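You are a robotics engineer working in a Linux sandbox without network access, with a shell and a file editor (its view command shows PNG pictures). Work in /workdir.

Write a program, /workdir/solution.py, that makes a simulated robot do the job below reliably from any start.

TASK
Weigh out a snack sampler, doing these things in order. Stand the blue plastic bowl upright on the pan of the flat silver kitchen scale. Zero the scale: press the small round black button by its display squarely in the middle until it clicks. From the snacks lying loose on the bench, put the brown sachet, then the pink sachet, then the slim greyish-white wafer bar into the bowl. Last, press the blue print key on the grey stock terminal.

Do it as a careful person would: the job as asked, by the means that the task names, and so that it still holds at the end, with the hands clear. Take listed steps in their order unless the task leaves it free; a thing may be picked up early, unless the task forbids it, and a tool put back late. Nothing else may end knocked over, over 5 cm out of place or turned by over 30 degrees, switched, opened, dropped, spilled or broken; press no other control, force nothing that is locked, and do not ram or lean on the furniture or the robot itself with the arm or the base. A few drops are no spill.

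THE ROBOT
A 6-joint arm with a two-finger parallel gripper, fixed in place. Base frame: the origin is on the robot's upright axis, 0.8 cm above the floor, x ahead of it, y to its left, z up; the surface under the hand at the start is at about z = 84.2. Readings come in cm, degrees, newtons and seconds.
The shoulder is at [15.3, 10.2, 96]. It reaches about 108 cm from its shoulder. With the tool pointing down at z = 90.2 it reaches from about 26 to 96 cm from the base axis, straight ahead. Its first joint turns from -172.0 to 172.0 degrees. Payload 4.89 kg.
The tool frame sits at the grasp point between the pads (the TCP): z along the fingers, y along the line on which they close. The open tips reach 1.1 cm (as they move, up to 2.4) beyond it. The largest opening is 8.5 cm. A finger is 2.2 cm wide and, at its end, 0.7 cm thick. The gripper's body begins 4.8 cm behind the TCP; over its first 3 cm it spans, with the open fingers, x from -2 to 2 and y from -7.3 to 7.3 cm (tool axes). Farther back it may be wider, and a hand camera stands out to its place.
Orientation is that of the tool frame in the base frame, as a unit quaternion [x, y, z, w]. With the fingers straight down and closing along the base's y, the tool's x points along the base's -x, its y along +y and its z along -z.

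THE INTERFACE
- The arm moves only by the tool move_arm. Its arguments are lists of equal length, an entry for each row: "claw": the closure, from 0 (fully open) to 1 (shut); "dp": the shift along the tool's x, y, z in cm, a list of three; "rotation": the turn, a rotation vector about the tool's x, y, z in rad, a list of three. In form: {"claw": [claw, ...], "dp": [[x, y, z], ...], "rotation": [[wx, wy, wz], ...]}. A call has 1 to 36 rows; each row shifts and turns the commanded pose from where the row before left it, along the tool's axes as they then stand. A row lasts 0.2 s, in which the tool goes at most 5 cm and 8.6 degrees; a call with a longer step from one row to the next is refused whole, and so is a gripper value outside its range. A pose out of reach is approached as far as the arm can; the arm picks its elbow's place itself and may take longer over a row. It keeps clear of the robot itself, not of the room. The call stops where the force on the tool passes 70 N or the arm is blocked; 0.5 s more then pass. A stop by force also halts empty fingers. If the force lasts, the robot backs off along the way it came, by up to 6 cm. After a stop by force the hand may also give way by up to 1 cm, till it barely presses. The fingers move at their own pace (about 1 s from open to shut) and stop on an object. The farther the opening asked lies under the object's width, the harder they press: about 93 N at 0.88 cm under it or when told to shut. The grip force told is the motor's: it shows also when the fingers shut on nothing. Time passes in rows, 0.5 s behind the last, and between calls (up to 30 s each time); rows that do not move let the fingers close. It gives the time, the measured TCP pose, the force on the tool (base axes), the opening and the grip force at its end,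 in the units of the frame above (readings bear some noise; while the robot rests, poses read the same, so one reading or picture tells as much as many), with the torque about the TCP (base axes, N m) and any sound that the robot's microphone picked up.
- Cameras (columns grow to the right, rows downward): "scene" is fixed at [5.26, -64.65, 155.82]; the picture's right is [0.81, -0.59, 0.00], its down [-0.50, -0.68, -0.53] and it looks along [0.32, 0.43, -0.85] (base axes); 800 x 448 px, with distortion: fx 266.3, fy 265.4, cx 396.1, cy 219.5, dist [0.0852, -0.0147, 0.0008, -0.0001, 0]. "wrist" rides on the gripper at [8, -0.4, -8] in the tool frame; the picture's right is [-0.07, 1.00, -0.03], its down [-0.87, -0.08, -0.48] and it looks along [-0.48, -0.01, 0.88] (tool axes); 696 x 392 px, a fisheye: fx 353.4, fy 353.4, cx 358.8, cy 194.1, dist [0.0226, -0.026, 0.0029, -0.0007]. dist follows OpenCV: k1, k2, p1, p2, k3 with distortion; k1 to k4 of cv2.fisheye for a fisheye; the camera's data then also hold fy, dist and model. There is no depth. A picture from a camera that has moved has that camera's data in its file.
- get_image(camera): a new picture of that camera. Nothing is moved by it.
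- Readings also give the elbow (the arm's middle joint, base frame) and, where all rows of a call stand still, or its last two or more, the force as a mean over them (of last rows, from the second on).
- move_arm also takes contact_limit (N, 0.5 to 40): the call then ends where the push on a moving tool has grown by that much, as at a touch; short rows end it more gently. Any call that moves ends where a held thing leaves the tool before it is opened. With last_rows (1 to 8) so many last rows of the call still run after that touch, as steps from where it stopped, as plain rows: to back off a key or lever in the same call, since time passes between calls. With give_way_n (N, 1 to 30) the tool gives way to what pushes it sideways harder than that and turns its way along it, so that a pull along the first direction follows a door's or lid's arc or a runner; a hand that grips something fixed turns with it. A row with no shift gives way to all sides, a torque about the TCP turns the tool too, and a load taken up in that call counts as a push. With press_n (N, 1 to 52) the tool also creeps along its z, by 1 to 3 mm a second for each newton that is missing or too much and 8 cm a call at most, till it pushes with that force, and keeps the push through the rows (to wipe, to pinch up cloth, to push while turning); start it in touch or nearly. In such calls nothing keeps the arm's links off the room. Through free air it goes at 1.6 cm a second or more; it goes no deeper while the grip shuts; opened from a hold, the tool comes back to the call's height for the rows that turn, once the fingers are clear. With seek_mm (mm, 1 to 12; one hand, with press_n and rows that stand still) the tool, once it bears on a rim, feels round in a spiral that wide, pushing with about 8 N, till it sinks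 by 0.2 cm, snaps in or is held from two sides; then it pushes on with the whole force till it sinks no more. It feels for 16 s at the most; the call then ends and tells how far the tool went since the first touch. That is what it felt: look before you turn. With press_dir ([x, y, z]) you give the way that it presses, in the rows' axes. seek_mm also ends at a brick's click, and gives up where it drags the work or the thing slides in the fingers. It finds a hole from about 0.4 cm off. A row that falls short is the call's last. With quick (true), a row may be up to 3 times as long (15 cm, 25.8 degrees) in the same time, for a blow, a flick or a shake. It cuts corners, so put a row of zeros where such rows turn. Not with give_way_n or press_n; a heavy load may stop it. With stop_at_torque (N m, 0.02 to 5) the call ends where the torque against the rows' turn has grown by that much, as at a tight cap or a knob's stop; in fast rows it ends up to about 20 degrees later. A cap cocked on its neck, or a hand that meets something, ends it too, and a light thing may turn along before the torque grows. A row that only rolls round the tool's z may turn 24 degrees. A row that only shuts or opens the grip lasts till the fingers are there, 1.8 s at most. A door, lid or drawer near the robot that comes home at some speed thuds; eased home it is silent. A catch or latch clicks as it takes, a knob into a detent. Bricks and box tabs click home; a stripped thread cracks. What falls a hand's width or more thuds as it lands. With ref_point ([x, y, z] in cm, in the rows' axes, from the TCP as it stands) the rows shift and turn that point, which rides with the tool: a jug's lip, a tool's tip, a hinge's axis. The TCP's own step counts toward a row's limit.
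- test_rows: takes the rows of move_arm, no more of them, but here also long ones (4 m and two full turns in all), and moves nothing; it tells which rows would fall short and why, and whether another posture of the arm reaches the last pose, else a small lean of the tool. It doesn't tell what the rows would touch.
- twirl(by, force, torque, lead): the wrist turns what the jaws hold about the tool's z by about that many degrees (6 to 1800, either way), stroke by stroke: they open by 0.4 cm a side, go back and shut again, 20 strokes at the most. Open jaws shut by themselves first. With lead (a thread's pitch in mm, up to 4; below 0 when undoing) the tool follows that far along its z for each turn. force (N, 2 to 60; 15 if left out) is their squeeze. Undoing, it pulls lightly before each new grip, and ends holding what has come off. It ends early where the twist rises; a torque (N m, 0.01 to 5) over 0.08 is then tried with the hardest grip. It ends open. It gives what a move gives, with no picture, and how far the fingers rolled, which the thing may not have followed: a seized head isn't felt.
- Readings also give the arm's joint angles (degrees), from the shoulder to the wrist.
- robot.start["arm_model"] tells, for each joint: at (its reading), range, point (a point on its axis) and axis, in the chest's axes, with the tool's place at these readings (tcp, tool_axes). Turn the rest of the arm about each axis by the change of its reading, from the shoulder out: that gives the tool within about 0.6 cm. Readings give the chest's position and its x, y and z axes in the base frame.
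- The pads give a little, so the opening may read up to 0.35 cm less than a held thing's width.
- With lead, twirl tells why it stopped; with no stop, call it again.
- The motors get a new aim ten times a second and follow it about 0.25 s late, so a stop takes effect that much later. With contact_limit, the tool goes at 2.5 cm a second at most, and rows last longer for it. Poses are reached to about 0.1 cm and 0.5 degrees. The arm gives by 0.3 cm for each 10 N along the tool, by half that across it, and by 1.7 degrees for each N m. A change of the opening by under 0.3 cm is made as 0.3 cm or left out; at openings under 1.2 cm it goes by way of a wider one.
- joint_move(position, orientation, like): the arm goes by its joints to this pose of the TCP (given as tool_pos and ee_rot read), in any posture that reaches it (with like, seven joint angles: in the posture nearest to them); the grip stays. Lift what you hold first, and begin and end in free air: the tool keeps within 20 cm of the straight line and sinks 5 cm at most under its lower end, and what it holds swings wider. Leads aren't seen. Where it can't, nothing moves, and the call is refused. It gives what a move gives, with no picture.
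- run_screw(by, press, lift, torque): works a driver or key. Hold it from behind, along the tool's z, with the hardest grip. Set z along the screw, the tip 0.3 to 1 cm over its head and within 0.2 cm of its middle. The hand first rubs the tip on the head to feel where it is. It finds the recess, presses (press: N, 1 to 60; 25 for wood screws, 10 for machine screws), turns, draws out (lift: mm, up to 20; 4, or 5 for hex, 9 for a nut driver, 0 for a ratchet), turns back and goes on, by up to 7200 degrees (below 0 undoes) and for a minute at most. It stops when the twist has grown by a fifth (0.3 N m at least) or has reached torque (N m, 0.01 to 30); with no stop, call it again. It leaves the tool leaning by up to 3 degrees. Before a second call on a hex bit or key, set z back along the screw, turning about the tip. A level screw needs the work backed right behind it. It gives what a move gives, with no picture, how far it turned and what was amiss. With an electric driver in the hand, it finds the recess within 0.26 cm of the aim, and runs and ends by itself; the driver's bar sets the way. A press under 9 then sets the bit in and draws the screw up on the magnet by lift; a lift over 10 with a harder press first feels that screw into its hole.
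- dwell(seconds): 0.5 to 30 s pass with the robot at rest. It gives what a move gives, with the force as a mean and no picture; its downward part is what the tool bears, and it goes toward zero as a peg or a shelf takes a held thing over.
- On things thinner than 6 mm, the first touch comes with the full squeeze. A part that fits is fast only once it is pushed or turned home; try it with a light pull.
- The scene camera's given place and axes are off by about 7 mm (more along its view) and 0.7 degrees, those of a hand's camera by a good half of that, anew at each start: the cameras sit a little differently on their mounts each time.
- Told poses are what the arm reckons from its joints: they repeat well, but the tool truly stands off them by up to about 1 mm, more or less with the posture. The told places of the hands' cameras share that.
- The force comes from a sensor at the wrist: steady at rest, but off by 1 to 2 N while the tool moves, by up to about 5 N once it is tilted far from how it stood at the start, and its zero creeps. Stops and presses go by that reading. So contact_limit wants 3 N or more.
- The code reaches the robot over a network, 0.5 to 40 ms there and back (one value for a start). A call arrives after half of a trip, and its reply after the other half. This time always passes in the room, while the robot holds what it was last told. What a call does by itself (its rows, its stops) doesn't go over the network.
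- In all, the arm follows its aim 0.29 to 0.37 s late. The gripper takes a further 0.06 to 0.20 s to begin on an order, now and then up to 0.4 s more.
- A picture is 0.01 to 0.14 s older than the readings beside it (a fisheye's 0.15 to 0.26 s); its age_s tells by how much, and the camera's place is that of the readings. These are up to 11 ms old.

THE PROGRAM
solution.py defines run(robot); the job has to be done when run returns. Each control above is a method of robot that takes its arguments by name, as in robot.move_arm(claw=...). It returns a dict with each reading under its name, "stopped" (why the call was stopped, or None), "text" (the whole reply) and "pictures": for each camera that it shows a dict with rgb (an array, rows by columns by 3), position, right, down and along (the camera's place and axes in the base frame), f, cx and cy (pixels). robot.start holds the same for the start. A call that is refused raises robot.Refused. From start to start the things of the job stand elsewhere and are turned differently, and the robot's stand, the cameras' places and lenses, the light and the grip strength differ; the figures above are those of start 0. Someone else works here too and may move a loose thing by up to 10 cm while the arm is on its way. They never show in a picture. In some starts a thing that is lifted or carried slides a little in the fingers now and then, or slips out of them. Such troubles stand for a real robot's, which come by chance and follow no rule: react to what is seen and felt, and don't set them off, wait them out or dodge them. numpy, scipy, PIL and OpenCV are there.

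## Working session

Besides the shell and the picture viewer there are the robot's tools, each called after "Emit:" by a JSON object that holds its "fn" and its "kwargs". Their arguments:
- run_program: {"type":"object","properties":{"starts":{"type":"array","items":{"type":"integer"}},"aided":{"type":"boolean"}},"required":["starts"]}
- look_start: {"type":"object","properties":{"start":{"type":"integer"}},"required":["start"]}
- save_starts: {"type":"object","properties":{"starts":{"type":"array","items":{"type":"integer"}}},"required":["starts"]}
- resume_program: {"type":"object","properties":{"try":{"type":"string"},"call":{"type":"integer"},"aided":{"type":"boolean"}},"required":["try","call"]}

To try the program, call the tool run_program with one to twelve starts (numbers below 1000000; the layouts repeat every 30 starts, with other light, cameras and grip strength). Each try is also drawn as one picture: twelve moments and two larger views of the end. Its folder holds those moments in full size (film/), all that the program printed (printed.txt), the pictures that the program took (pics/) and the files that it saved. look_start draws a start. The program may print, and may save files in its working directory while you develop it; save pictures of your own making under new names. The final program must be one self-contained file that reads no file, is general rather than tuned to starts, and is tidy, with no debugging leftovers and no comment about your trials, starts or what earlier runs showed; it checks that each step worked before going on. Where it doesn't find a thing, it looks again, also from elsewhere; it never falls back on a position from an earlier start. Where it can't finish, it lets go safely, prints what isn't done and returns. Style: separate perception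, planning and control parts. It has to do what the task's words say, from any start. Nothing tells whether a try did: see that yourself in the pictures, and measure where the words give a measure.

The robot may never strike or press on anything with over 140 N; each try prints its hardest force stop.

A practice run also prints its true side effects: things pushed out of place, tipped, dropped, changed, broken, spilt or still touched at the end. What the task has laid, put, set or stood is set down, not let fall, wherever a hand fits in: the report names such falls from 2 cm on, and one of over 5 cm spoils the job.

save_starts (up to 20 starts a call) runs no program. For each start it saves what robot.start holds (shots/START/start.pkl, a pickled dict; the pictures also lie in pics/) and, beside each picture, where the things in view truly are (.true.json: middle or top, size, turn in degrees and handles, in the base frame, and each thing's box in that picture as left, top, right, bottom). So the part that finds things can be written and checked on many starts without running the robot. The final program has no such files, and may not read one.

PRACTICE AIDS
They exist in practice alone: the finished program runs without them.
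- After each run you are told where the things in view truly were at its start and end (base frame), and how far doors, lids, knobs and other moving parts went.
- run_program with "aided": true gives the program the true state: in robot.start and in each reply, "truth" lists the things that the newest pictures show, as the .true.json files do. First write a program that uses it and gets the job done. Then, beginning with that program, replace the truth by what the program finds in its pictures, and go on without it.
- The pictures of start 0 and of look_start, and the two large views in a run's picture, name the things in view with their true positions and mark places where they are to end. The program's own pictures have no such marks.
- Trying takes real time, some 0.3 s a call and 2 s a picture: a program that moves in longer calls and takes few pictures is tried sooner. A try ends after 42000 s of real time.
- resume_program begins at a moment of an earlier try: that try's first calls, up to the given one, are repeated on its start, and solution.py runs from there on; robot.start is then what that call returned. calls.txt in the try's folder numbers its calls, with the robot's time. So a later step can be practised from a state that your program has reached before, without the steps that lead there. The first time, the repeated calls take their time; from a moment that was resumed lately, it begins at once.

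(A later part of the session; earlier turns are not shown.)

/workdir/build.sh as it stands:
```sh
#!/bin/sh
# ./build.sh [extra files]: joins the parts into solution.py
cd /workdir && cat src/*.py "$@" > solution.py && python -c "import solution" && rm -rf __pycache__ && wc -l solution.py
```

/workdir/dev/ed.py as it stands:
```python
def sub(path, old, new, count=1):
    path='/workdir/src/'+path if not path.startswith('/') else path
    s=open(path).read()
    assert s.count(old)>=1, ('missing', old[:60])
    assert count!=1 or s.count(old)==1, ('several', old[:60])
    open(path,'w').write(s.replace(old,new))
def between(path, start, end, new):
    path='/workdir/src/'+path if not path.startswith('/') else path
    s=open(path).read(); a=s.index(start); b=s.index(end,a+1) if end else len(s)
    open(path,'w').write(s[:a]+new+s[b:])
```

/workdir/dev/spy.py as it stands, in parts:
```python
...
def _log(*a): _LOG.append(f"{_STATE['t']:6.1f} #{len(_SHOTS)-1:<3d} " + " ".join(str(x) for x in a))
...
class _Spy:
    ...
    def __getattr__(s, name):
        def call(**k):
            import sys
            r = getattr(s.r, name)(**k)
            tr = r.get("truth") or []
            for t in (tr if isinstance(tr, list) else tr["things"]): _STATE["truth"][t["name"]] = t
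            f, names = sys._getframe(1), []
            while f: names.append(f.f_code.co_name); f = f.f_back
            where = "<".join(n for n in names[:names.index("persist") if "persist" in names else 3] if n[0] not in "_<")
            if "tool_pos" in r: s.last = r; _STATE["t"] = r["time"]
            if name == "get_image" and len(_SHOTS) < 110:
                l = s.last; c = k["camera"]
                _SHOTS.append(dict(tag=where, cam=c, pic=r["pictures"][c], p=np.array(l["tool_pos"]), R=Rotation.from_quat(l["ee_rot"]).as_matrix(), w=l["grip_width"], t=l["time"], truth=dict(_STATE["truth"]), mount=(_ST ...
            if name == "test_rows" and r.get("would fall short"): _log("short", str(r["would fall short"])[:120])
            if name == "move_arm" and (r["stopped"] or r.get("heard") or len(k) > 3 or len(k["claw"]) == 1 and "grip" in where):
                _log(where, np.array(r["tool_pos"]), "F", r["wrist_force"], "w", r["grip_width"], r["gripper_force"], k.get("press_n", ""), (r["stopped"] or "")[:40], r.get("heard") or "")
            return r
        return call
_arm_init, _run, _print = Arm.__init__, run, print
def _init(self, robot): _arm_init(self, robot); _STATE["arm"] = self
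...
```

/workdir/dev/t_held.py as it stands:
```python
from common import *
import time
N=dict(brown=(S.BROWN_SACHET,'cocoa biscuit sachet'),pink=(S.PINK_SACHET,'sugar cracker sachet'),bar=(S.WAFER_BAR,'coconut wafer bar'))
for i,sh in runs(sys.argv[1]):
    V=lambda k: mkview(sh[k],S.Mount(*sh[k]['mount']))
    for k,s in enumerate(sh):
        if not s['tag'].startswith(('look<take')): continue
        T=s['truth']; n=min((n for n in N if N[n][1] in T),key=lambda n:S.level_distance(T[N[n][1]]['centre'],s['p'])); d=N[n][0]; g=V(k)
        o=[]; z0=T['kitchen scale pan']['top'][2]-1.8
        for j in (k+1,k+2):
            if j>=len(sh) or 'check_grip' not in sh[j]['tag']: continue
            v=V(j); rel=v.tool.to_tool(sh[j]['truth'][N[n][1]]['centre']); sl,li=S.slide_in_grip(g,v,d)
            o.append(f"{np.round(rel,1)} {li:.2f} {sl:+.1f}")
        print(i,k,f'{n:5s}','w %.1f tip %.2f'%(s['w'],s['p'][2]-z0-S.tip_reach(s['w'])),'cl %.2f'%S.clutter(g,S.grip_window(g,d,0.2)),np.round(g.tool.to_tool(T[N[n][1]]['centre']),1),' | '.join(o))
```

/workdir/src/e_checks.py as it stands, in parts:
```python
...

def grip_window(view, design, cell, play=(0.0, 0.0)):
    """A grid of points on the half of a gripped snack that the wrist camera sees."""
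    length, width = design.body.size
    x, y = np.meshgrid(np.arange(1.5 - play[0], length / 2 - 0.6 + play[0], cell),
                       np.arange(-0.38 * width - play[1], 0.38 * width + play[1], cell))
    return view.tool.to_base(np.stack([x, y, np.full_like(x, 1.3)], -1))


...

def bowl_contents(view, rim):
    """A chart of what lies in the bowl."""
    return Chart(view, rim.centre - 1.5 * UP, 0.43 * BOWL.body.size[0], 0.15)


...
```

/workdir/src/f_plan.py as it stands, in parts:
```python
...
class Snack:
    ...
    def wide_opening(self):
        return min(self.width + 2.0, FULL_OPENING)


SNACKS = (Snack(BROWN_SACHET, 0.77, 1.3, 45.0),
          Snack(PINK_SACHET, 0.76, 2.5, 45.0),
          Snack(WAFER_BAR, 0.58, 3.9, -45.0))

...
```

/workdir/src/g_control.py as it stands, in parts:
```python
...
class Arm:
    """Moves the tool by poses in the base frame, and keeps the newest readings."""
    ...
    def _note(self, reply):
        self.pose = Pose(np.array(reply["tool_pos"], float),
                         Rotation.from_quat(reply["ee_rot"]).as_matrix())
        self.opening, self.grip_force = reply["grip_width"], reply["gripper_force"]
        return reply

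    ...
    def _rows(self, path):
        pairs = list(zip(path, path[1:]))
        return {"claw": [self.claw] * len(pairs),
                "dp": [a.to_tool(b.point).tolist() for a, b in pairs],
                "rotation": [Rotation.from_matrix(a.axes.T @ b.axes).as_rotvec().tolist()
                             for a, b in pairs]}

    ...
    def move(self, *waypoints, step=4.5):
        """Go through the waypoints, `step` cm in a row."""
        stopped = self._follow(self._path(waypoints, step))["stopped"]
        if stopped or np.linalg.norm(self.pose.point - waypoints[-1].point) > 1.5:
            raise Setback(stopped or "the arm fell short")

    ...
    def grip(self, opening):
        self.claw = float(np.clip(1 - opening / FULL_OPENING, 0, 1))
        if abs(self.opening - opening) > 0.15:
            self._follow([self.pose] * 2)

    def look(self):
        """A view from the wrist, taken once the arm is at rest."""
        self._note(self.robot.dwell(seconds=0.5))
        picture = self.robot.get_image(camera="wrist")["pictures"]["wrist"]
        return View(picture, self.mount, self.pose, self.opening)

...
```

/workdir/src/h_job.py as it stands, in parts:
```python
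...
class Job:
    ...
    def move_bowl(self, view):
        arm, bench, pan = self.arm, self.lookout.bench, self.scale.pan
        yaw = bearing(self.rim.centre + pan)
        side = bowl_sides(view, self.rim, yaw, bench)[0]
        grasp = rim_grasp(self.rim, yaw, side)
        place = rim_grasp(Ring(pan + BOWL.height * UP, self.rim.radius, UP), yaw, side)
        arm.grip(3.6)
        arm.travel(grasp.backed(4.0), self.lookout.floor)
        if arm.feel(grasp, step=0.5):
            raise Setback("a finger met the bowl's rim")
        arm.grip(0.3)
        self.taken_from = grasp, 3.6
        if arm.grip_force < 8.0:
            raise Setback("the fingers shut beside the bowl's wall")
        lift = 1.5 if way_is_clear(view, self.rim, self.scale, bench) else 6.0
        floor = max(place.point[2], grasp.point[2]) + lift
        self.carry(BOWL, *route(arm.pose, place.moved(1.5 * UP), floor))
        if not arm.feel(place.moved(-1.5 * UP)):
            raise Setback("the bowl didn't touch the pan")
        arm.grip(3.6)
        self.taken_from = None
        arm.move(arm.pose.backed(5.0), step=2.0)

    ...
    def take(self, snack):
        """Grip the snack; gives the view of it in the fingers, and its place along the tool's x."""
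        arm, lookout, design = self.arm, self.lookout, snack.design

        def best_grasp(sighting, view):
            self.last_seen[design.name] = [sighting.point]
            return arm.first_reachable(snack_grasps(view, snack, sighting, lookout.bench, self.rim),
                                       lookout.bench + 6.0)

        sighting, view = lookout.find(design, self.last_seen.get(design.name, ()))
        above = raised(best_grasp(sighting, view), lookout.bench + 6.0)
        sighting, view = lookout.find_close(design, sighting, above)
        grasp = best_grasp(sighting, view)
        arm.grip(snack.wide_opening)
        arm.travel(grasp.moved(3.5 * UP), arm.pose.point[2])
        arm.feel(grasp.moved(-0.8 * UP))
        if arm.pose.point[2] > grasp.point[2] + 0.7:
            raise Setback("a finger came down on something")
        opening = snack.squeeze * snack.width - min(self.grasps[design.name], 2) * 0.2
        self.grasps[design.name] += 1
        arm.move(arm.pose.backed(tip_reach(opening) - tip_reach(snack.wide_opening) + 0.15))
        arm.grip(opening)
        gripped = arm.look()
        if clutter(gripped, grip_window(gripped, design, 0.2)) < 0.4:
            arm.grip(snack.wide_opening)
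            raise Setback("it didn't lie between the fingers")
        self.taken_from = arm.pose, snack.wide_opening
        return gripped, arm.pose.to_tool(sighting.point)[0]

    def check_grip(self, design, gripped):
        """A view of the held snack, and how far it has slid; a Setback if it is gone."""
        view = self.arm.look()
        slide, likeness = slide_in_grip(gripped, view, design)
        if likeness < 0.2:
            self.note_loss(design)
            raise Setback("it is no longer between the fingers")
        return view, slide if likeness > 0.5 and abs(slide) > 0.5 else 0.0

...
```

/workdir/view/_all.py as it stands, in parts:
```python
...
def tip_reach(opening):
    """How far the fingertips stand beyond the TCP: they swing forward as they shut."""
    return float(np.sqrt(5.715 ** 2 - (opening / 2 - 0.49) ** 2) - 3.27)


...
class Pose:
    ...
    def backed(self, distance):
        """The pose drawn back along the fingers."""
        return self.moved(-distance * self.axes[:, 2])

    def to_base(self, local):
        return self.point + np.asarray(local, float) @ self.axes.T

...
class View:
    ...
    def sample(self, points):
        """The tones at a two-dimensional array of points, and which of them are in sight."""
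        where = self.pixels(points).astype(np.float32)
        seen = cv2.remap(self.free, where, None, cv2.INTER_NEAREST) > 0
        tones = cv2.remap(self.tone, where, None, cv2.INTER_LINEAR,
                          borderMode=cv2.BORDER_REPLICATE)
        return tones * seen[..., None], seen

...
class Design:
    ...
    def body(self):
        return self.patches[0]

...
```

View /workdir/view/a.png

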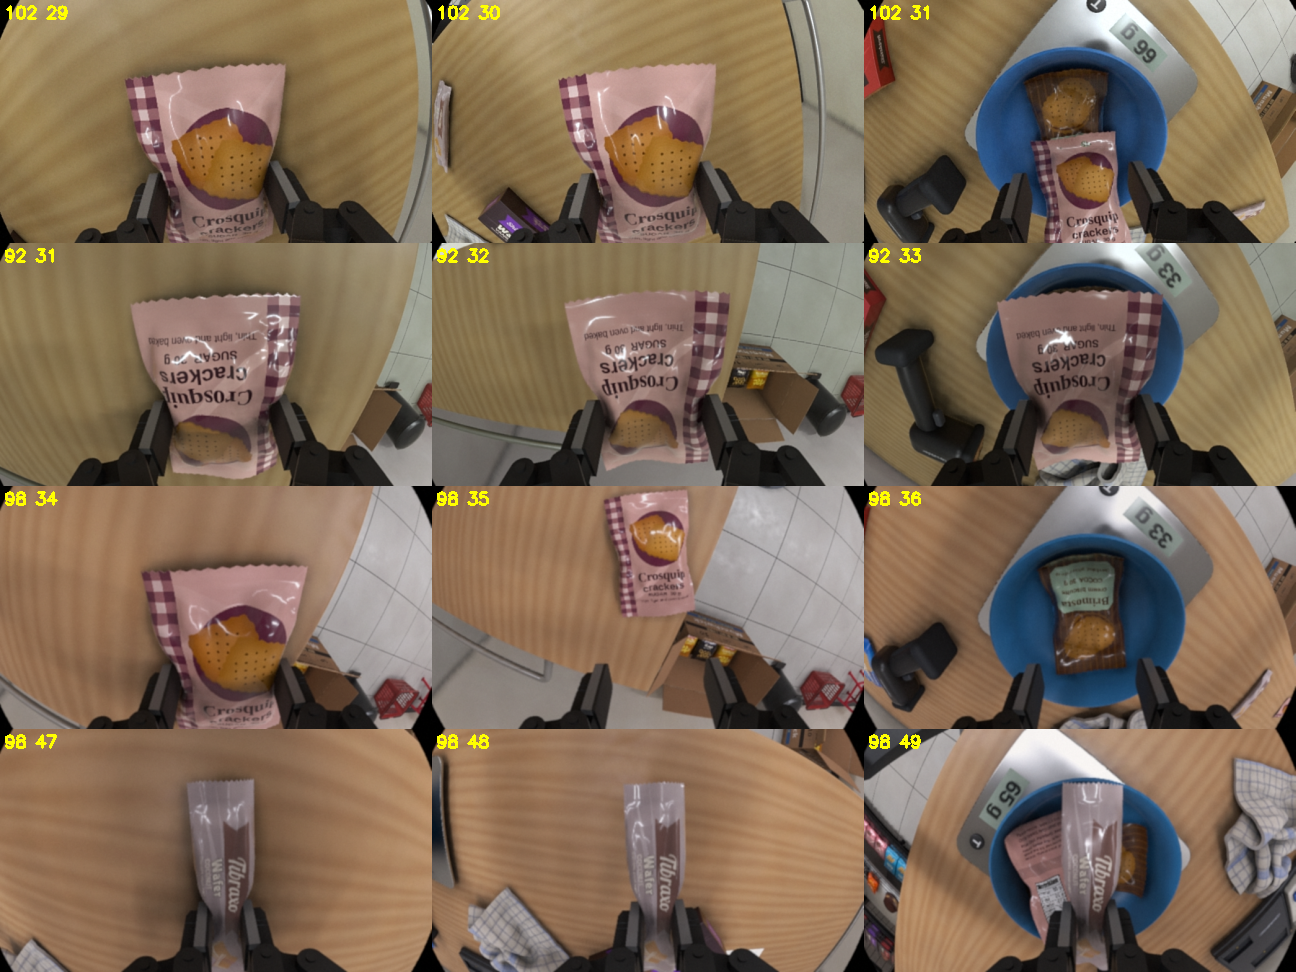

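```bash
cd /workdir/dev && cat > /tmp/p1.py <<'E'
from ed import *
between('e_checks.py','def grip_window','def bowl_contents','''def grip_window(view, design, shift=(0.0, 0.0, 0.0)):
    """A grid of points on the half of a gripped snack that the wrist camera sees."""
    length, width = design.body.size
    x, y = np.meshgrid(np.arange(1.5, length / 2 - 0.6, 0.12),
                       np.arange(-0.4 * width, 0.4 * width, 0.12))
    return view.tool.to_base(np.stack([x, y, np.full_like(x, 1.3)], -1) + shift)


def slide_in_grip(gripped, now, design):
    """How far a snack has slid along the tool's axes since it was gripped, and the share
    of it that still looks the same there."""
    def blurred(view, shift):
        tones, seen = view.sample(grip_window(view, design, shift))
        return (cv2.GaussianBlur(tones * np.float32([0.25, 1, 1]), (0, 0), 1.5),
                cv2.erode(seen.astype(np.uint8), np.ones((5, 5))) > 0)

    def likeness(shift):
        image, seen = blurred(now, shift)
        change = (image - model)[seen & model_seen]
        if len(change) < 0.5 * seen.size:
            return 0.0
        change -= np.clip(np.median(change, 0), -light, light)
        return float(np.exp(-(change ** 2).sum(1) / 0.1 ** 2).mean())

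    model, model_seen = blurred(gripped, np.zeros(3))
    light = np.float32([0.08, 0.02, 0.02])
    best = max(product(np.arange(-3.0, 3.1, 0.3), (-0.25, 0.0, 0.25), (0.0, 0.5, 1.0, 1.5)),
               key=likeness)
    return np.array(best), likeness(best)


''')
sub('h_job.py','grip_window(gripped, design, 0.2)','grip_window(gripped, design)')
sub('/workdir/dev/t_held.py','S.grip_window(g,d,0.2)','S.grip_window(g,d)')
sub('/workdir/dev/t_held.py','{sl:+.1f}','{np.round(sl[[0,2]],1)}')
E
PYTHONPATH=. python /tmp/p1.py && time python t_held.py '01[01]_*' 2>&1 | cut -c1-170
```

```text
0 21 brown w 5.2 tip 0.10 cl 0.85 [ 0.2 -0.1  1.4] [0.1 0.  1.9] 0.88 [-0.  1.] | [ 0.2 -0.   2.2] 0.81 [-0.3  1.5]
0 27 pink  w 5.8 tip 0.13 cl 0.94 [0.2 0.  1.4] [ 0.1 -0.   2.3] 0.61 [-0.  1.] | [ 0.2 -0.   2.3] 0.62 [-0.  1.]
0 33 bar   w 1.6 tip 0.05 cl 0.79 [ 0.2 -0.1  1.8] [ 0.2 -0.1  2.3] 0.85 [0.3 0. ] | [ 0.  -0.1  2.4] 0.84 [-0.  0.]
61 21 brown w 5.2 tip 0.20 cl 0.91 [ 0.2 -0.1  1.4] [ 0.2 -0.   1.9] 0.81 [-0.  1.] | [0.2 0.  1.9] 0.77 [-0.  1.]
61 27 pink  w 5.8 tip 0.21 cl 0.00 [-1.9 -9.7  1.3] [-1.9 -9.6 12.9] 0.94 [-3.  0.] | [-48.5  51.9  12.6] 0.11 [3. 0.]
61 35 pink  w 5.6 tip 0.19 cl 0.95 [ 0.1 -0.   1.3] [-5.3 -0.1 13.1] 0.34 [-1.2  1.5] | [-51.7  54.3  13. ] 0.02 [-1.8  1. ]
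61 43 pink  w 5.0 tip 0.23 cl 0.91 [ 0.1 -0.   1.5] [ 0.1 -0.1  1.8] 0.87 [-0.   0.5] | [ 0.  -0.   1.8] 0.84 [-0.   0.5]
61 49 bar   w 1.6 tip 0.23 cl 0.87 [-0.7  0.   2. ] [-0.7  0.   2.3] 0.97 [-0.3  1. ] | [-0.7  0.   2.3] 0.95 [-0.3  1. ]
101 21 brown w 5.2 tip 0.16 cl 0.72 [-0.2  0.   1.5] [-0.1 -0.   1.9] 0.51 [0.3 0. ] | [-0.2  0.   2.1] 0.45 [-0.  1.]
101 27 pink  w 5.8 tip 0.18 cl 0.93 [0.  0.1 1.4] [0.  0.1 1.8] 0.68 [-0.   0.5] | [-32.6  34.6  13.1] 0.05 [1.5 1.5]
101 34 pink  w 5.6 tip 0.18 cl 0.92 [-0.1  0.1  1.4] [-0.1  0.2  1.6] 0.68 [-0.  0.] | [-6.1 11.3 12.3] 0.04 [2.4 0.5]
101 44 pink  w 5.4 tip 0.20 cl 0.72 [-1.4 -0.2  0.9] [-1.5 -0.5 12.4] 0.50 [1.8 1.5] | [-8.  11.7 12.5] 0.06 [3. 0.]
101 51 pink  w 5.4 tip 0.16 cl 0.91 [-0.4 -0.1  1. ] [ 2.1  0.9 12.8] 0.35 [2.7 1.5]
101 56 pink  w 5.4 tip 0.22 cl 0.92 [ 0.2 -0.   1.3] [-4.1 -0.6 12. ] 0.31 [-0.6  1.5]
102 23 brown w 5.2 tip 0.24 cl 0.88 [-0.1  0.1  1.6] [-0.1  0.1  2.2] 0.48 [0.3 0. ] | [-0.2  0.1  2.3] 0.40 [0.3 0. ]
102 29 pink  w 5.8 tip 0.24 cl 0.95 [0.2 0.  1.4] [ 0.2 -0.   1.6] 0.79 [-0.   0.5] | [-5.7  0.   6.2] 0.28 [-3.   1.5]
102 35 bar   w 1.6 tip 0.20 cl 0.88 [ 0.1 -0.   1.9] [ 0.1 -0.   2.4] 0.93 [-0.   0.5] | [0.1 0.3 2.4] 0.89 [-0.   0.5]
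119 21 brown w 5.0 tip 0.17 cl 0.77 [0.  0.1 1.4] [ 0.  -0.   1.8] 0.81 [-0.  0.] | [-0.   0.   1.8] 0.44 [-0.   0.5]
119 33 pink  w 5.8 tip 0.23 cl 0.93 [0.3 0.  1.5] [0.2 0.1 2.2] 0.52 [-0.  1.] | [-28.7  41.6  12.7] 0.06 [1.5 1.5]
119 43 pink  w 5.6 tip 0.16 cl 0.87 [ 0.5 -0.1  1.1] [-0.1 -0.1  2.6] 0.40 [-0.3  1.5] | [-11.8   6.1  13.1] 0.07 [1.2 1.5]
92 25 brown w 5.1 tip 0.20 cl 0.83 [-0.   0.1  1.5] [0.  0.  1.9] 0.60 [-0.   0.5] | [0.  0.  2.1] 0.50 [-0.3  1.5]
92 31 pink  w 5.8 tip 0.24 cl 0.95 [ 0.1 -0.1  1.4] [ 0.1 -0.1  2.3] 0.78 [-0.3  1.5] | [0.1 0.  2.3] 0.81 [-0.   1.5]
92 37 bar   w 1.7 tip 0.19 cl 0.74 [-0.2 -0.   1.9] [-0.1  0.   2.4] 0.87 [-0.3  1. ] | [-0.1 -0.   2.5] 0.76 [-0.6  1.5]
95 21 brown w 4.9 tip 0.23 cl 0.76 [-0.1  0.   1.5] [-0.   0.   1.8] 0.92 [-0.  0.] | [-0.   0.1  1.7] 0.86 [-0.  0.]
95 27 pink  w 5.8 tip 0.26 cl 0.94 [0.3 0.  1.6] [0.2 0.  2.4] 0.59 [-0.  1.] | [0.2 0.  2.3] 0.65 [-0.   1.5]
95 33 bar   w 1.6 tip 0.15 cl 0.77 [-0.1 -0.   1.9] [-0.1 -0.   2.4] 0.95 [-0.3  1. ] | [-0.1  0.   2.5] 0.79 [-0.6  1. ]
98 21 brown w 5.2 tip 0.27 cl 0.82 [-0.9 -0.1  1.6] [-0.7 -0.   2.3] 0.57 [-0.3  1. ] | [-0.8  0.   2.4] 0.53 [-0.3  1. ]
98 27 pink  w 5.7 tip 0.29 cl 0.92 [0.3 0.2 1.5] [-1.1  0.2  3.3] 0.45 [-0.   1.5] | [-38.8  65.9  12.8] 0.05 [-0.9  1.5]
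98 34 pink  w 5.6 tip 0.30 cl 0.93 [0.1 0.2 1.5] [ 4.8  0.2 13. ] 0.12 [-0.3  1.5] | [-37.2  61.5  13.2] 0.04 [-1.2  1.5]
98 41 pink  w 5.4 tip 0.31 cl 0.91 [0.2 0.2 1.6] [0.2 0.2 2.4] 0.55 [-0.3  1.5] | [-2.7  5.8  5.7] 0.11 [-0.6  0.5]
98 47 bar   w 1.6 tip 0.25 cl 0.86 [0.1 0.  2. ] [ 0.1 -0.   2.4] 0.98 [-0.   0.5] | [0.  0.1 2.6] 0.83 [-0.3  1. ]
real	0m7.772s
user	0m7.837s
sys	0m0.127s
```

```bash
cd /workdir/dev && cat > /tmp/p2.py <<'E'
from ed import *
sub('g_control.py','''    def look(self):
''','''    def pinch(self, opening):
        """Shut the fingers with their tips held level, so that they get under a low thing."""
        widths = np.linspace(self.opening, opening, 2 + int((self.opening - opening) / 0.35))
        rows = self._rows([self.pose.backed(tip_reach(w) - tip_reach(widths[0])) for w in widths])
        rows["claw"] = np.clip(1 - widths[1:] / FULL_OPENING, 0, 1).tolist()
        self.claw = rows["claw"][-1]
        self._note(self.robot.move_arm(**rows))

    def mean_grip_force(self):
        return np.mean([self._note(self.robot.dwell(seconds=0.5))["gripper_force"] for _ in range(6)])

    def look(self):
''')
sub('f_plan.py','BROWN_SACHET, 0.77','BROWN_SACHET, 0.65')
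sub('f_plan.py','PINK_SACHET, 0.76','PINK_SACHET, 0.62')
sub('f_plan.py','WAFER_BAR, 0.58','WAFER_BAR, 0.56')
sub('h_job.py','''        opening = snack.squeeze * snack.width - min(self.grasps[design.name], 2) * 0.2
        self.grasps[design.name] += 1
        arm.move(arm.pose.backed(tip_reach(opening) - tip_reach(snack.wide_opening) + 0.15))
        arm.grip(opening)
''','''        arm.pinch(snack.holding_opening(self.grasps[design.name]))
        self.grasps[design.name] += 1
''')
sub('f_plan.py','''        return min(self.width + 2.0, FULL_OPENING)
''','''        return min(self.width + 2.0, FULL_OPENING)

    def holding_opening(self, earlier_grips):
        """A wrapper stays narrower where it has been gripped, so later grips go closer."""
        return (self.squeeze - 0.08 * min(earlier_grips, 3)) * self.width
''')
sub('h_job.py','''        arm.grip(0.3)
        self.taken_from = grasp, 3.6
        if arm.grip_force < 8.0:
''','''        arm.grip(0.15)
        self.taken_from = grasp, 3.6
        if arm.grip_force < 8.0:
''')
sub('h_job.py','''        if likeness < 0.2:
''','''        if likeness < 0.6 and self.arm.mean_grip_force() < 0.2:
''')
sub('h_job.py','slide if likeness > 0.5 and abs(slide) > 0.5 else 0.0','slide[0] if likeness > 0.35 and abs(slide[0]) > 0.7 else 0.0')
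sub('/workdir/dev/spy.py','''_arm_init, _run''','''_mgf = Arm.mean_grip_force
def _mgf2(self):
    r = _mgf(self); _log("mean_grip_force", round(r, 2)); return r
Arm.mean_grip_force = _mgf2
_arm_init, _run''')
sub('/workdir/dev/spy.py','''len(k["claw"]) == 1 and "grip" in where''','''len(k["claw"]) == 1 and "grip" in where or "pinch" in where or "carry" in where''')
E
PYTHONPATH=. python /tmp/p2.py && cd .. && ./build.sh dev/spy.py
```

```text
1329 solution.py
```

Emit:
{"fn": "run_program", "kwargs": {"starts": [101,119,98,103,104,105], "aided": true}}

```text
start 101: the program ran to its end; ended at 253 s after 205 calls; force stops 0; side effects: none; picture: runs/015_start101/film.png
truly, at the start (base frame, cm): plastic bowl middle [47.0, -16.9, 88.1], turned -149.0 degrees; kitchen scale pan top [30.7, -43.7, 86.9], turned -139.0 degrees; kitchen scale tare button middle [19.7, -39.5, 87.0], slid to -0.0 (shut 0.0, open 0.2); cocoa biscuit sachet middle [9.1, -44.1, 85.9], turned -12.0 degrees; sugar cracker sachet middle [71.4, -12.9, 85.9], turned 130.0 degrees; coconut wafer bar middle [55.6, -6.8, 86.0], turned -124.0 degrees; print key middle [67.4, -54.9, 89.4], slid to -0.0 (shut 0.0, open 0.3); kitchen scale middle [29.5, -42.3, 86.0], turned -139.0 degrees; checked cloth middle [57.7, -44.3, 87.1], its own corners [[62.9, -53.5, 85.3], [51.4, -52.3, 85.4], [49.9, -34.1, 85.3], [68.9, -46.7, 89.5]], 36% lying open; scanner trigger middle [39.4, -67.4, 88.4], slid to -0.0 (shut 0.0, open 0.4); barcode scanner middle [38.4, -65.6, 88.4], turned -174.0 degrees; save key middle [71.1, -51.8, 89.4], slid to -0.0 (shut 0.0, open 0.3)
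truly, at the end (base frame, cm): plastic bowl middle [30.2, -43.3, 89.9], turned -147.0 degrees; sugar cracker sachet middle [30.1, -43.3, 90.3]; coconut wafer bar middle [30.3, -43.3, 91.7]; print key middle [67.4, -54.9, 89.4], slid to -0.0 (shut 0.0, open 0.3); plus key middle [71.8, -56.4, 89.4], slid to -0.0 (shut 0.0, open 0.3); save key middle [71.1, -51.8, 89.4], slid to -0.0 (shut 0.0, open 0.3); minus key middle [75.6, -53.2, 89.4], slid to -0.0 (shut 0.0, open 0.3); terminal mode slider middle [74.6, -60.7, 89.8], slid to 0.0 (shut 0.0, open 1.6); clear key middle [74.7, -48.6, 89.4], slid to -0.0 (shut 0.0, open 0.3); stock terminal middle [74.0, -59.8, 90.8], turned -139.0 degrees; terminal power switch middle [79.8, -56.3, 89.8], slid to 1.6 (shut 0.0, open 1.6); checked cloth middle [57.7, -44.3, 87.1], its own corners [[62.9, -53.5, 85.3], [51.4, -52.3, 85.4], [49.9, -34.1, 85.3], [68.9, -46.7, 89.5]], 36% lying open; printer lid middle [89.9, -53.3, 94.7], turned to -0.0 degrees (shut 0.0, open 105.0); stock terminal plug middle [84.5, -74.3, 102.1], turned -139.0 degrees; vanilla wafer box middle [76.0, -29.1, 86.7], turned -136.0 degrees; scanner trigger middle [39.4, -67.4, 88.4], slid to -0.0 (shut 0.0, open 0.4)
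truly, parts that move: kitchen scale tare button slides from 0 (shut) to 2 (open) mm: -0 at the start, -0 to 1.9 on the way, -0 at the end; print key slides from 0 (shut) to 3 (open) mm: -0 at the start, -0 to 3 on the way, -0 at the end; scanner trigger slides from 0 (shut) to 4 (open) mm: -0 at the start, -0 to -0 on the way, -0 at the end; save key slides from 0 (shut) to 3 (open) mm: -0 at the start, -0 to -0 on the way, -0 at the end; clear key slides from 0 (shut) to 3 (open) mm: -0 at the start, -0 to -0 on the way, -0 at the end; plus key slides from 0 (shut) to 3 (open) mm: -0 at the start, -0 to -0 on the way, -0 at the end; foot charging pin slides from 0 (shut) to 3 (open) mm: -0 at the start, -0 to -0 on the way, -0 at the end; top bench drawer slides from 0 (shut) to 495 (open) mm: 0 at the start, 0 to 0 on the way, 0 at the end
[253s] All steps are done.

start 119: the program ran to its end; ended at 308 s after 223 calls; force stops 0; side effects: none; picture: runs/015_start119/film.png
truly, at the start (base frame, cm): plastic bowl middle [40.9, 22.3, 88.6], turned -94.0 degrees; kitchen scale pan top [52.9, -5.5, 87.3], turned -97.0 degrees; kitchen scale tare button middle [41.9, -9.8, 87.4], slid to -0.0 (shut 0.0, open 0.2); cocoa biscuit sachet middle [35.9, -38.2, 86.3], turned 16.0 degrees; sugar cracker sachet middle [45.3, 71.8, 86.3], turned 51.0 degrees; coconut wafer bar middle [57.3, 50.3, 86.4], turned -49.0 degrees; print key middle [86.8, 12.1, 89.8], slid to -0.0 (shut 0.0, open 0.3); kitchen scale middle [51.1, -5.3, 86.4], turned -97.0 degrees; chocolate wafer box middle [63.3, -36.0, 87.1], turned -127.0 degrees; barcode scanner middle [73.5, -18.5, 88.8], turned -158.0 degrees; scanner trigger middle [74.9, -20.0, 88.8],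 slid to -0.0 (shut 0.0, open 0.4)
truly, at the end (base frame, cm): plastic bowl middle [52.8, -5.6, 90.4], turned -92.0 degrees; kitchen scale tare button middle [41.9, -9.8, 87.4], slid to -0.0 (shut 0.0, open 0.2); sugar cracker sachet middle [52.6, -5.8, 90.8]; coconut wafer bar middle [52.8, -5.5, 92.4]; print key middle [86.8, 12.1, 89.8], slid to -0.0 (shut 0.0, open 0.3); plus key middle [91.0, 14.0, 89.8], slid to -0.0 (shut 0.0, open 0.3); save key middle [87.2, 16.9, 89.8], slid to -0.0 (shut 0.0, open 0.3); minus key middle [91.4, 19.0, 89.8], slid to -0.0 (shut 0.0, open 0.3); terminal mode slider middle [96.0, 12.9, 90.2], slid to 0.0 (shut 0.0, open 1.6); clear key middle [87.6, 21.7, 89.8], slid to -0.0 (shut 0.0, open 0.3); stock terminal middle [94.9, 13.2, 91.2], turned -95.0 degrees; terminal power switch middle [96.6, 19.8, 90.2], slid to 1.6 (shut 0.0, open 1.6); checked cloth middle [72.5, 12.8, 87.5], its own corners [[82.7, 9.9, 85.8], [73.5, 2.7, 85.9], [59.8, 14.6, 85.8], [82.2, 18.9, 89.9]], 36% lying open; printer lid middle [101.7, 29.0, 95.1], turned to -0.0 degrees (shut 0.0, open 105.0); stock terminal plug middle [112.5, 10.2, 102.5], turned -95.0 degrees; stock terminal cord middle [109.2, 6.6, 89.2]
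truly, parts that move: kitchen scale tare button slides from 0 (shut) to 2 (open) mm: -0 at the start, -0 to 1.8 on the way, -0 at the end; print key slides from 0 (shut) to 3 (open) mm: -0 at the start, -0 to 2.8 on the way, -0 at the end; scanner trigger slides from 0 (shut) to 4 (open) mm: -0 at the start, -0 to -0 on the way, -0 at the end; foot charging pin slides from 0 (shut) to 3 (open) mm: -0 at the start, -0 to -0 on the way, -0 at the end; top bench drawer slides from 0 (shut) to 495 (open) mm: 0 at the start, 0 to 0 on the way, 0 at the end; save key slides from 0 (shut) to 3 (open) mm: -0 at the start, -0 to -0 on the way, -0 at the end; clear key slides from 0 (shut) to 3 (open) mm: -0 at the start, -0 to -0 on the way, -0 at the end; plus key slides from 0 (shut) to 3 (open) mm: -0 at the start, -0 to -0 on the way, -0 at the end
[57s] Setback while trying to stand the bowl on the scale: the bowl didn't touch the pan
[308s] All steps are done.

start 98: the program ran to its end; ended at 240 s after 190 calls; force stops 0; side effects: none; picture: runs/015_start98/film.png
truly, at the start (base frame, cm): plastic bowl middle [47.1, -19.7, 87.1], turned 83.0 degrees; kitchen scale pan top [33.3, -42.8, 85.8], turned -139.0 degrees; kitchen scale tare button middle [22.3, -38.5, 86.0], slid to -0.0 (shut 0.0, open 0.2); cocoa biscuit sachet middle [0.8, -52.9, 84.9], turned 163.0 degrees; sugar cracker sachet middle [77.0, 13.3, 84.9], turned 151.0 degrees; coconut wafer bar middle [59.4, -13.5, 84.9], turned -124.0 degrees; print key middle [69.8, -54.1, 88.4], slid to -0.0 (shut 0.0, open 0.3); vanilla wafer box middle [73.7, -23.9, 85.6], turned 177.0 degrees; checked cloth middle [60.1, -43.6, 86.1], its own corners [[65.4, -52.8, 84.3], [53.8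, -51.6, 84.4], [52.2, -33.5, 84.3], [71.3, -46.0, 88.5]], 36% lying open
truly, at the end (base frame, cm): plastic bowl middle [33.1, -42.5, 88.9], turned 85.0 degrees; kitchen scale tare button middle [22.3, -38.5, 86.0], slid to -0.0 (shut 0.0, open 0.2); cocoa biscuit sachet middle [33.0, -42.4, 88.0]; sugar cracker sachet middle [32.6, -42.6, 89.2]; coconut wafer bar middle [33.1, -42.5, 90.9]; print key middle [69.8, -54.1, 88.4], slid to -0.0 (shut 0.0, open 0.3); save key middle [73.5, -51.0, 88.4], slid to -0.0 (shut 0.0, open 0.3); plus key middle [74.2, -55.6, 88.4], slid to -0.0 (shut 0.0, open 0.3); minus key middle [78.0, -52.3, 88.4], slid to -0.0 (shut 0.0, open 0.3); terminal mode slider middle [77.0, -59.9, 88.8], slid to 0.0 (shut 0.0, open 1.6); clear key middle [77.1, -47.8, 88.4], slid to -0.0 (shut 0.0, open 0.3); stock terminal middle [76.4, -59.0, 89.8], turned -139.0 degrees; terminal power switch middle [82.2, -55.4, 88.8], slid to 1.6 (shut 0.0, open 1.6); checked cloth middle [60.1, -43.6, 86.1], its own corners [[65.4, -52.8, 84.3], [53.8, -51.6, 84.4], [52.2, -33.5, 84.3], [71.3, -46.0, 88.5]], 36% lying open; printer lid middle [92.3, -52.4, 93.7], turned to -0.0 degrees (shut 0.0, open 105.0); stock terminal plug middle [87.0, -73.4, 101.0], turned -139.0 degrees
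truly, parts that move: kitchen scale tare button slides from 0 (shut) to 2 (open) mm: -0 at the start, -0 to 1.5 on the way, -0 at the end; print key slides from 0 (shut) to 3 (open) mm: -0 at the start, -0 to 3 on the way, -0 at the end; scanner trigger slides from 0 (shut) to 4 (open) mm: -0 at the start, -0 to -0 on the way, -0 at the end; save key slides from 0 (shut) to 3 (open) mm: -0 at the start, -0 to -0 on the way, -0 at the end; clear key slides from 0 (shut) to 3 (open) mm: -0 at the start, -0 to -0 on the way, -0 at the end; plus key slides from 0 (shut) to 3 (open) mm: -0 at the start, -0 to -0 on the way, -0 at the end; minus key slides from 0 (shut) to 3 (open) mm: -0 at the start, -0 to -0 on the way, -0 at the end; top bench drawer slides from 0 (shut) to 495 (open) mm: 0 at the start, 0 to 0 on the way, 0 at the end
[240s] All steps are done.

start 103: the program ran to its end; ended at 276 s after 187 calls; force stops 0; side effects: none; picture: runs/015_start103/film.png
truly, at the start (base frame, cm): plastic bowl middle [49.2, -22.7, 88.8], turned -6.0 degrees; kitchen scale pan top [39.3, -44.7, 87.5], turned -131.0 degrees; kitchen scale tare button middle [27.8, -42.0, 87.6], slid to -0.0 (shut 0.0, open 0.2); cocoa biscuit sachet middle [16.1, -68.6, 86.5], turned -155.0 degrees; sugar cracker sachet middle [65.8, 3.9, 86.5], turned 160.0 degrees; coconut wafer bar middle [79.8, 1.7, 86.6], turned 145.0 degrees; print key middle [77.5, -51.7, 90.0], slid to -0.0 (shut 0.0, open 0.3); kitchen scale middle [37.9, -43.5, 86.6], turned -131.0 degrees; checked cloth middle [66.6, -42.3, 87.7], its own corners [[72.9, -50.9, 86.0], [61.3, -51.0, 86.1], [57.6, -33.2, 86.0], [78.0, -43.4, 90.1]], 36% lying open; scanner trigger middle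 [49.9, -64.5, 89.0], slid to -0.0 (shut 0.0, open 0.4); barcode scanner middle [47.9, -64.7, 89.0], turned -108.0 degrees; save key middle [80.8, -48.2, 90.0], slid to -0.0 (shut 0.0, open 0.3); vanilla wafer box middle [80.5, -25.7, 87.3], turned -152.0 degrees
truly, at the end (base frame, cm): plastic bowl middle [39.6, -44.5, 90.6], turned -8.0 degrees; sugar cracker sachet middle [39.5, -44.4, 90.9]; coconut wafer bar middle [39.6, -44.5, 92.4]; print key middle [77.5, -51.7, 90.0], slid to -0.0 (shut 0.0, open 0.3); save key middle [80.8, -48.2, 90.0], slid to -0.0 (shut 0.0, open 0.3); plus key middle [82.0, -52.7, 90.0], slid to -0.0 (shut 0.0, open 0.3); minus key middle [85.4, -49.0, 90.0], slid to -0.0 (shut 0.0, open 0.3); clear key middle [84.0, -44.6, 90.0], slid to -0.0 (shut 0.0, open 0.3); terminal mode slider middle [85.3, -56.7, 90.4], slid to 0.0 (shut 0.0, open 1.6); stock terminal middle [84.6, -55.8, 91.4], turned -132.0 degrees; checked cloth middle [66.6, -42.3, 87.7], its own corners [[72.9, -50.9, 86.0], [61.3, -51.0, 86.1], [57.6, -33.2, 86.0], [78.0, -43.4, 90.1]], 36% lying open; terminal power switch middle [90.0, -51.6, 90.4], slid to 1.6 (shut 0.0, open 1.6); printer lid middle [99.7, -47.4, 95.3], turned to -0.0 degrees (shut 0.0, open 105.0); stock terminal plug middle [96.8, -68.9, 102.7], turned -132.0 degrees; vanilla wafer box middle [80.5, -25.7, 87.3], turned -152.0 degrees; barcode scanner middle [47.9, -64.7, 89.0], turned -108.0 degrees
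truly, parts that move: kitchen scale tare button slides from 0 (shut) to 2 (open) mm: -0 at the start, -0 to 1.1 on the way, -0 at the end; print key slides from 0 (shut) to 3 (open) mm: -0 at the start, -0 to 3 on the way, -0 at the end; scanner trigger slides from 0 (shut) to 4 (open) mm: -0 at the start, -0 to -0 on the way, -0 at the end; save key slides from 0 (shut) to 3 (open) mm: -0 at the start, -0 to -0 on the way, -0 at the end; clear key slides from 0 (shut) to 3 (open) mm: -0 at the start, -0 to -0 on the way, -0 at the end; plus key slides from 0 (shut) to 3 (open) mm: -0 at the start, -0 to -0 on the way, -0 at the end; top bench drawer slides from 0 (shut) to 495 (open) mm: 0 at the start, 0 to 0 on the way, 0 at the end; second bench drawer slides from 0 (shut) to 495 (open) mm: 0 at the start, 0 to 0 on the way, 0 at the end
[276s] All steps are done.

start 104: the program ran to its end; ended at 250 s after 180 calls; force stops 0; side effects: none; picture: runs/015_start104/film.png
truly, at the start (base frame, cm): plastic bowl middle [43.6, -17.9, 87.5], turned -44.0 degrees; kitchen scale pan top [36.2, -40.2, 86.3], turned -135.0 degrees; kitchen scale tare button middle [25.0, -36.6, 86.4], slid to -0.0 (shut 0.0, open 0.2); cocoa biscuit sachet middle [13.5, -59.2, 85.3], turned 121.0 degrees; sugar cracker sachet middle [83.6, 6.7, 85.3], turned 177.0 degrees; coconut wafer bar middle [64.8, -8.3, 85.4], turned -3.0 degrees; print key middle [74.2, -47.1, 88.8], slid to -0.0 (shut 0.0, open 0.3); checked cloth middle [63.5, -37.6, 86.5], its own corners [[69.7, -46.2, 84.7], [58.0, -46.2, 84.8], [54.6, -28.4, 84.7], [74.9, -38.8, 88.9]], 36% lying open; vanilla wafer box middle [81.1, -18.5, 86.1], turned -119.0 degrees; save key middle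 [77.5, -43.6, 88.8], slid to -0.0 (shut 0.0, open 0.3); clear key middle [80.8, -40.1, 88.8], slid to -0.0 (shut 0.0, open 0.3); kitchen scale middle [34.9, -38.9, 85.4], turned -135.0 degrees; minus key middle [82.2, -44.5, 88.8], slid to -0.0 (shut 0.0, open 0.3); plus key middle [78.7, -48.1, 88.8], slid to -0.0 (shut 0.0, open 0.3); lid middle [98.9, -23.3, 105.5], turned 179.0 degrees; terminal power switch middle [86.7, -47.1, 89.2], slid to 1.6 (shut 0.0, open 1.6)
truly, at the end (base frame, cm): plastic bowl middle [36.5, -40.0, 89.3], turned -45.0 degrees; kitchen scale pan top [36.2, -40.2, 86.3], turned -135.0 degrees; kitchen scale tare button middle [25.0, -36.6, 86.4], slid to -0.0 (shut 0.0, open 0.2); cocoa biscuit sachet middle [36.2, -39.8, 88.4]; sugar cracker sachet middle [36.4, -40.0, 89.7]; coconut wafer bar middle [36.5, -39.9, 91.2]; print key middle [74.2, -47.1, 88.8], slid to -0.0 (shut 0.0, open 0.3); plus key middle [78.7, -48.1, 88.8], slid to -0.0 (shut 0.0, open 0.3); save key middle [77.5, -43.6, 88.8], slid to -0.0 (shut 0.0, open 0.3); minus key middle [82.2, -44.5, 88.8], slid to -0.0 (shut 0.0, open 0.3); terminal mode slider middle [82.0, -52.1, 89.2], slid to 0.0 (shut 0.0, open 1.6); clear key middle [80.8, -40.1, 88.8], slid to -0.0 (shut 0.0, open 0.3); stock terminal middle [81.3, -51.2, 90.2], turned -133.0 degrees; terminal power switch middle [86.7, -47.1, 89.2], slid to 1.6 (shut 0.0, open 1.6); checked cloth middle [63.5, -37.6, 86.5], its own corners [[69.7, -46.2, 84.7], [58.0, -46.2, 84.8], [54.6, -28.4, 84.7], [74.9, -38.8, 88.9]], 36% lying open; foot charging pin middle [63.9, -59.0, 86.4], slid to -0.0 (shut 0.0, open 0.3)
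truly, parts that move: kitchen scale tare button slides from 0 (shut) to 2 (open) mm: -0 at the start, -0 to 0.8 on the way, -0 at the end; print key slides from 0 (shut) to 3 (open) mm: -0 at the start, -0 to 3 on the way, -0 at the end; save key slides from 0 (shut) to 3 (open) mm: -0 at the start, -0 to -0 on the way, -0 at the end; clear key slides from 0 (shut) to 3 (open) mm: -0 at the start, -0 to -0 on the way, -0 at the end; minus key slides from 0 (shut) to 3 (open) mm: -0 at the start, -0 to -0 on the way, -0 at the end; plus key slides from 0 (shut) to 3 (open) mm: -0 at the start, -0 to -0 on the way, -0 at the end; terminal power switch slides from 0 (shut) to 16 (open) mm: 16 at the start, 16 to 16 on the way, 16 at the end; scanner trigger slides from 0 (shut) to 4 (open) mm: -0 at the start, -0 to -0 on the way, -0 at the end
[250s] All steps are done.

start 105: the program ran to its end; ended at 264 s after 180 calls; force stops 0; side effects: none; picture: runs/015_start105/film.png
truly, at the start (base frame, cm): plastic bowl middle [44.8, -9.3, 87.4], turned -8.0 degrees; kitchen scale pan top [36.8, -35.3, 86.1], turned -135.0 degrees; kitchen scale tare button middle [25.6, -31.9, 86.2], slid to -0.0 (shut 0.0, open 0.2); cocoa biscuit sachet middle [6.3, -58.1, 85.2], turned 100.0 degrees; sugar cracker sachet middle [93.6, 7.2, 85.2], turned -109.0 degrees; coconut wafer bar middle [62.0, -0.2, 85.2], turned 172.0 degrees; print key middle [74.4, -43.8, 88.6], slid to -0.0 (shut 0.0, open 0.3); kitchen scale middle [35.5, -34.0, 85.2], turned -135.0 degrees; scanner trigger middle [40.0, -58.2, 87.6], slid to -0.0 (shut 0.0, open 0.4); barcode scanner middle [38.4, -57.0, 87.6], turned -151.0 degrees; chocolate wafer box middle [23.5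, -72.1, 85.9], turned -105.0 degrees
truly, at the end (base frame, cm): plastic bowl middle [36.6, -35.2, 89.2], turned -7.0 degrees; kitchen scale tare button middle [25.6, -31.9, 86.2], slid to -0.0 (shut 0.0, open 0.2); sugar cracker sachet middle [36.4, -35.4, 89.6]; coconut wafer bar middle [36.6, -35.1, 91.1]; print key middle [74.4, -43.8, 88.6], slid to -0.0 (shut 0.0, open 0.3); plus key middle [78.9, -44.9, 88.6], slid to -0.0 (shut 0.0, open 0.3); save key middle [77.8, -40.3, 88.6], slid to -0.0 (shut 0.0, open 0.3); minus key middle [82.4, -41.3, 88.6], slid to -0.0 (shut 0.0, open 0.3); terminal mode slider middle [82.0, -49.0, 89.1], slid to 0.0 (shut 0.0, open 1.6); clear key middle [81.1, -36.9, 88.6], slid to -0.0 (shut 0.0, open 0.3); stock terminal middle [81.4, -48.1, 90.1], turned -134.0 degrees; terminal power switch middle [86.9, -44.0, 89.1], slid to 1.6 (shut 0.0, open 1.6); checked cloth middle [63.8, -34.1, 86.4], its own corners [[69.8, -42.9, 84.6], [58.2, -42.6, 84.7], [55.1, -24.7, 84.6], [75.2, -35.5, 88.7]], 36% lying open; foot charging pin middle [63.8, -55.5, 86.3], slid to -0.0 (shut 0.0, open 0.3); printer lid middle [96.7, -40.2, 94.0], turned to -0.0 degrees (shut 0.0, open 105.0); stock terminal cord middle [88.2, -62.2, 88.0]
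truly, parts that move: kitchen scale tare button slides from 0 (shut) to 2 (open) mm: -0 at the start, -0 to 1.4 on the way, -0 at the end; print key slides from 0 (shut) to 3 (open) mm: -0 at the start, -0 to 2.6 on the way, -0 at the end; scanner trigger slides from 0 (shut) to 4 (open) mm: -0 at the start, -0 to -0 on the way, -0 at the end; save key slides from 0 (shut) to 3 (open) mm: -0 at the start, -0 to -0 on the way, -0 at the end; plus key slides from 0 (shut) to 3 (open) mm: -0 at the start, -0 to -0 on the way, -0 at the end; clear key slides from 0 (shut) to 3 (open) mm: -0 at the start, -0 to -0 on the way, -0 at the end; ink pad lid turns from 0 (shut) to 170 (open) degrees: -0 at the start, -0 to -0 on the way, -0 at the end; minus key slides from 0 (shut) to 3 (open) mm: -0 at the start, -0 to -0 on the way, -0 at the end
[264s] All steps are done.
```

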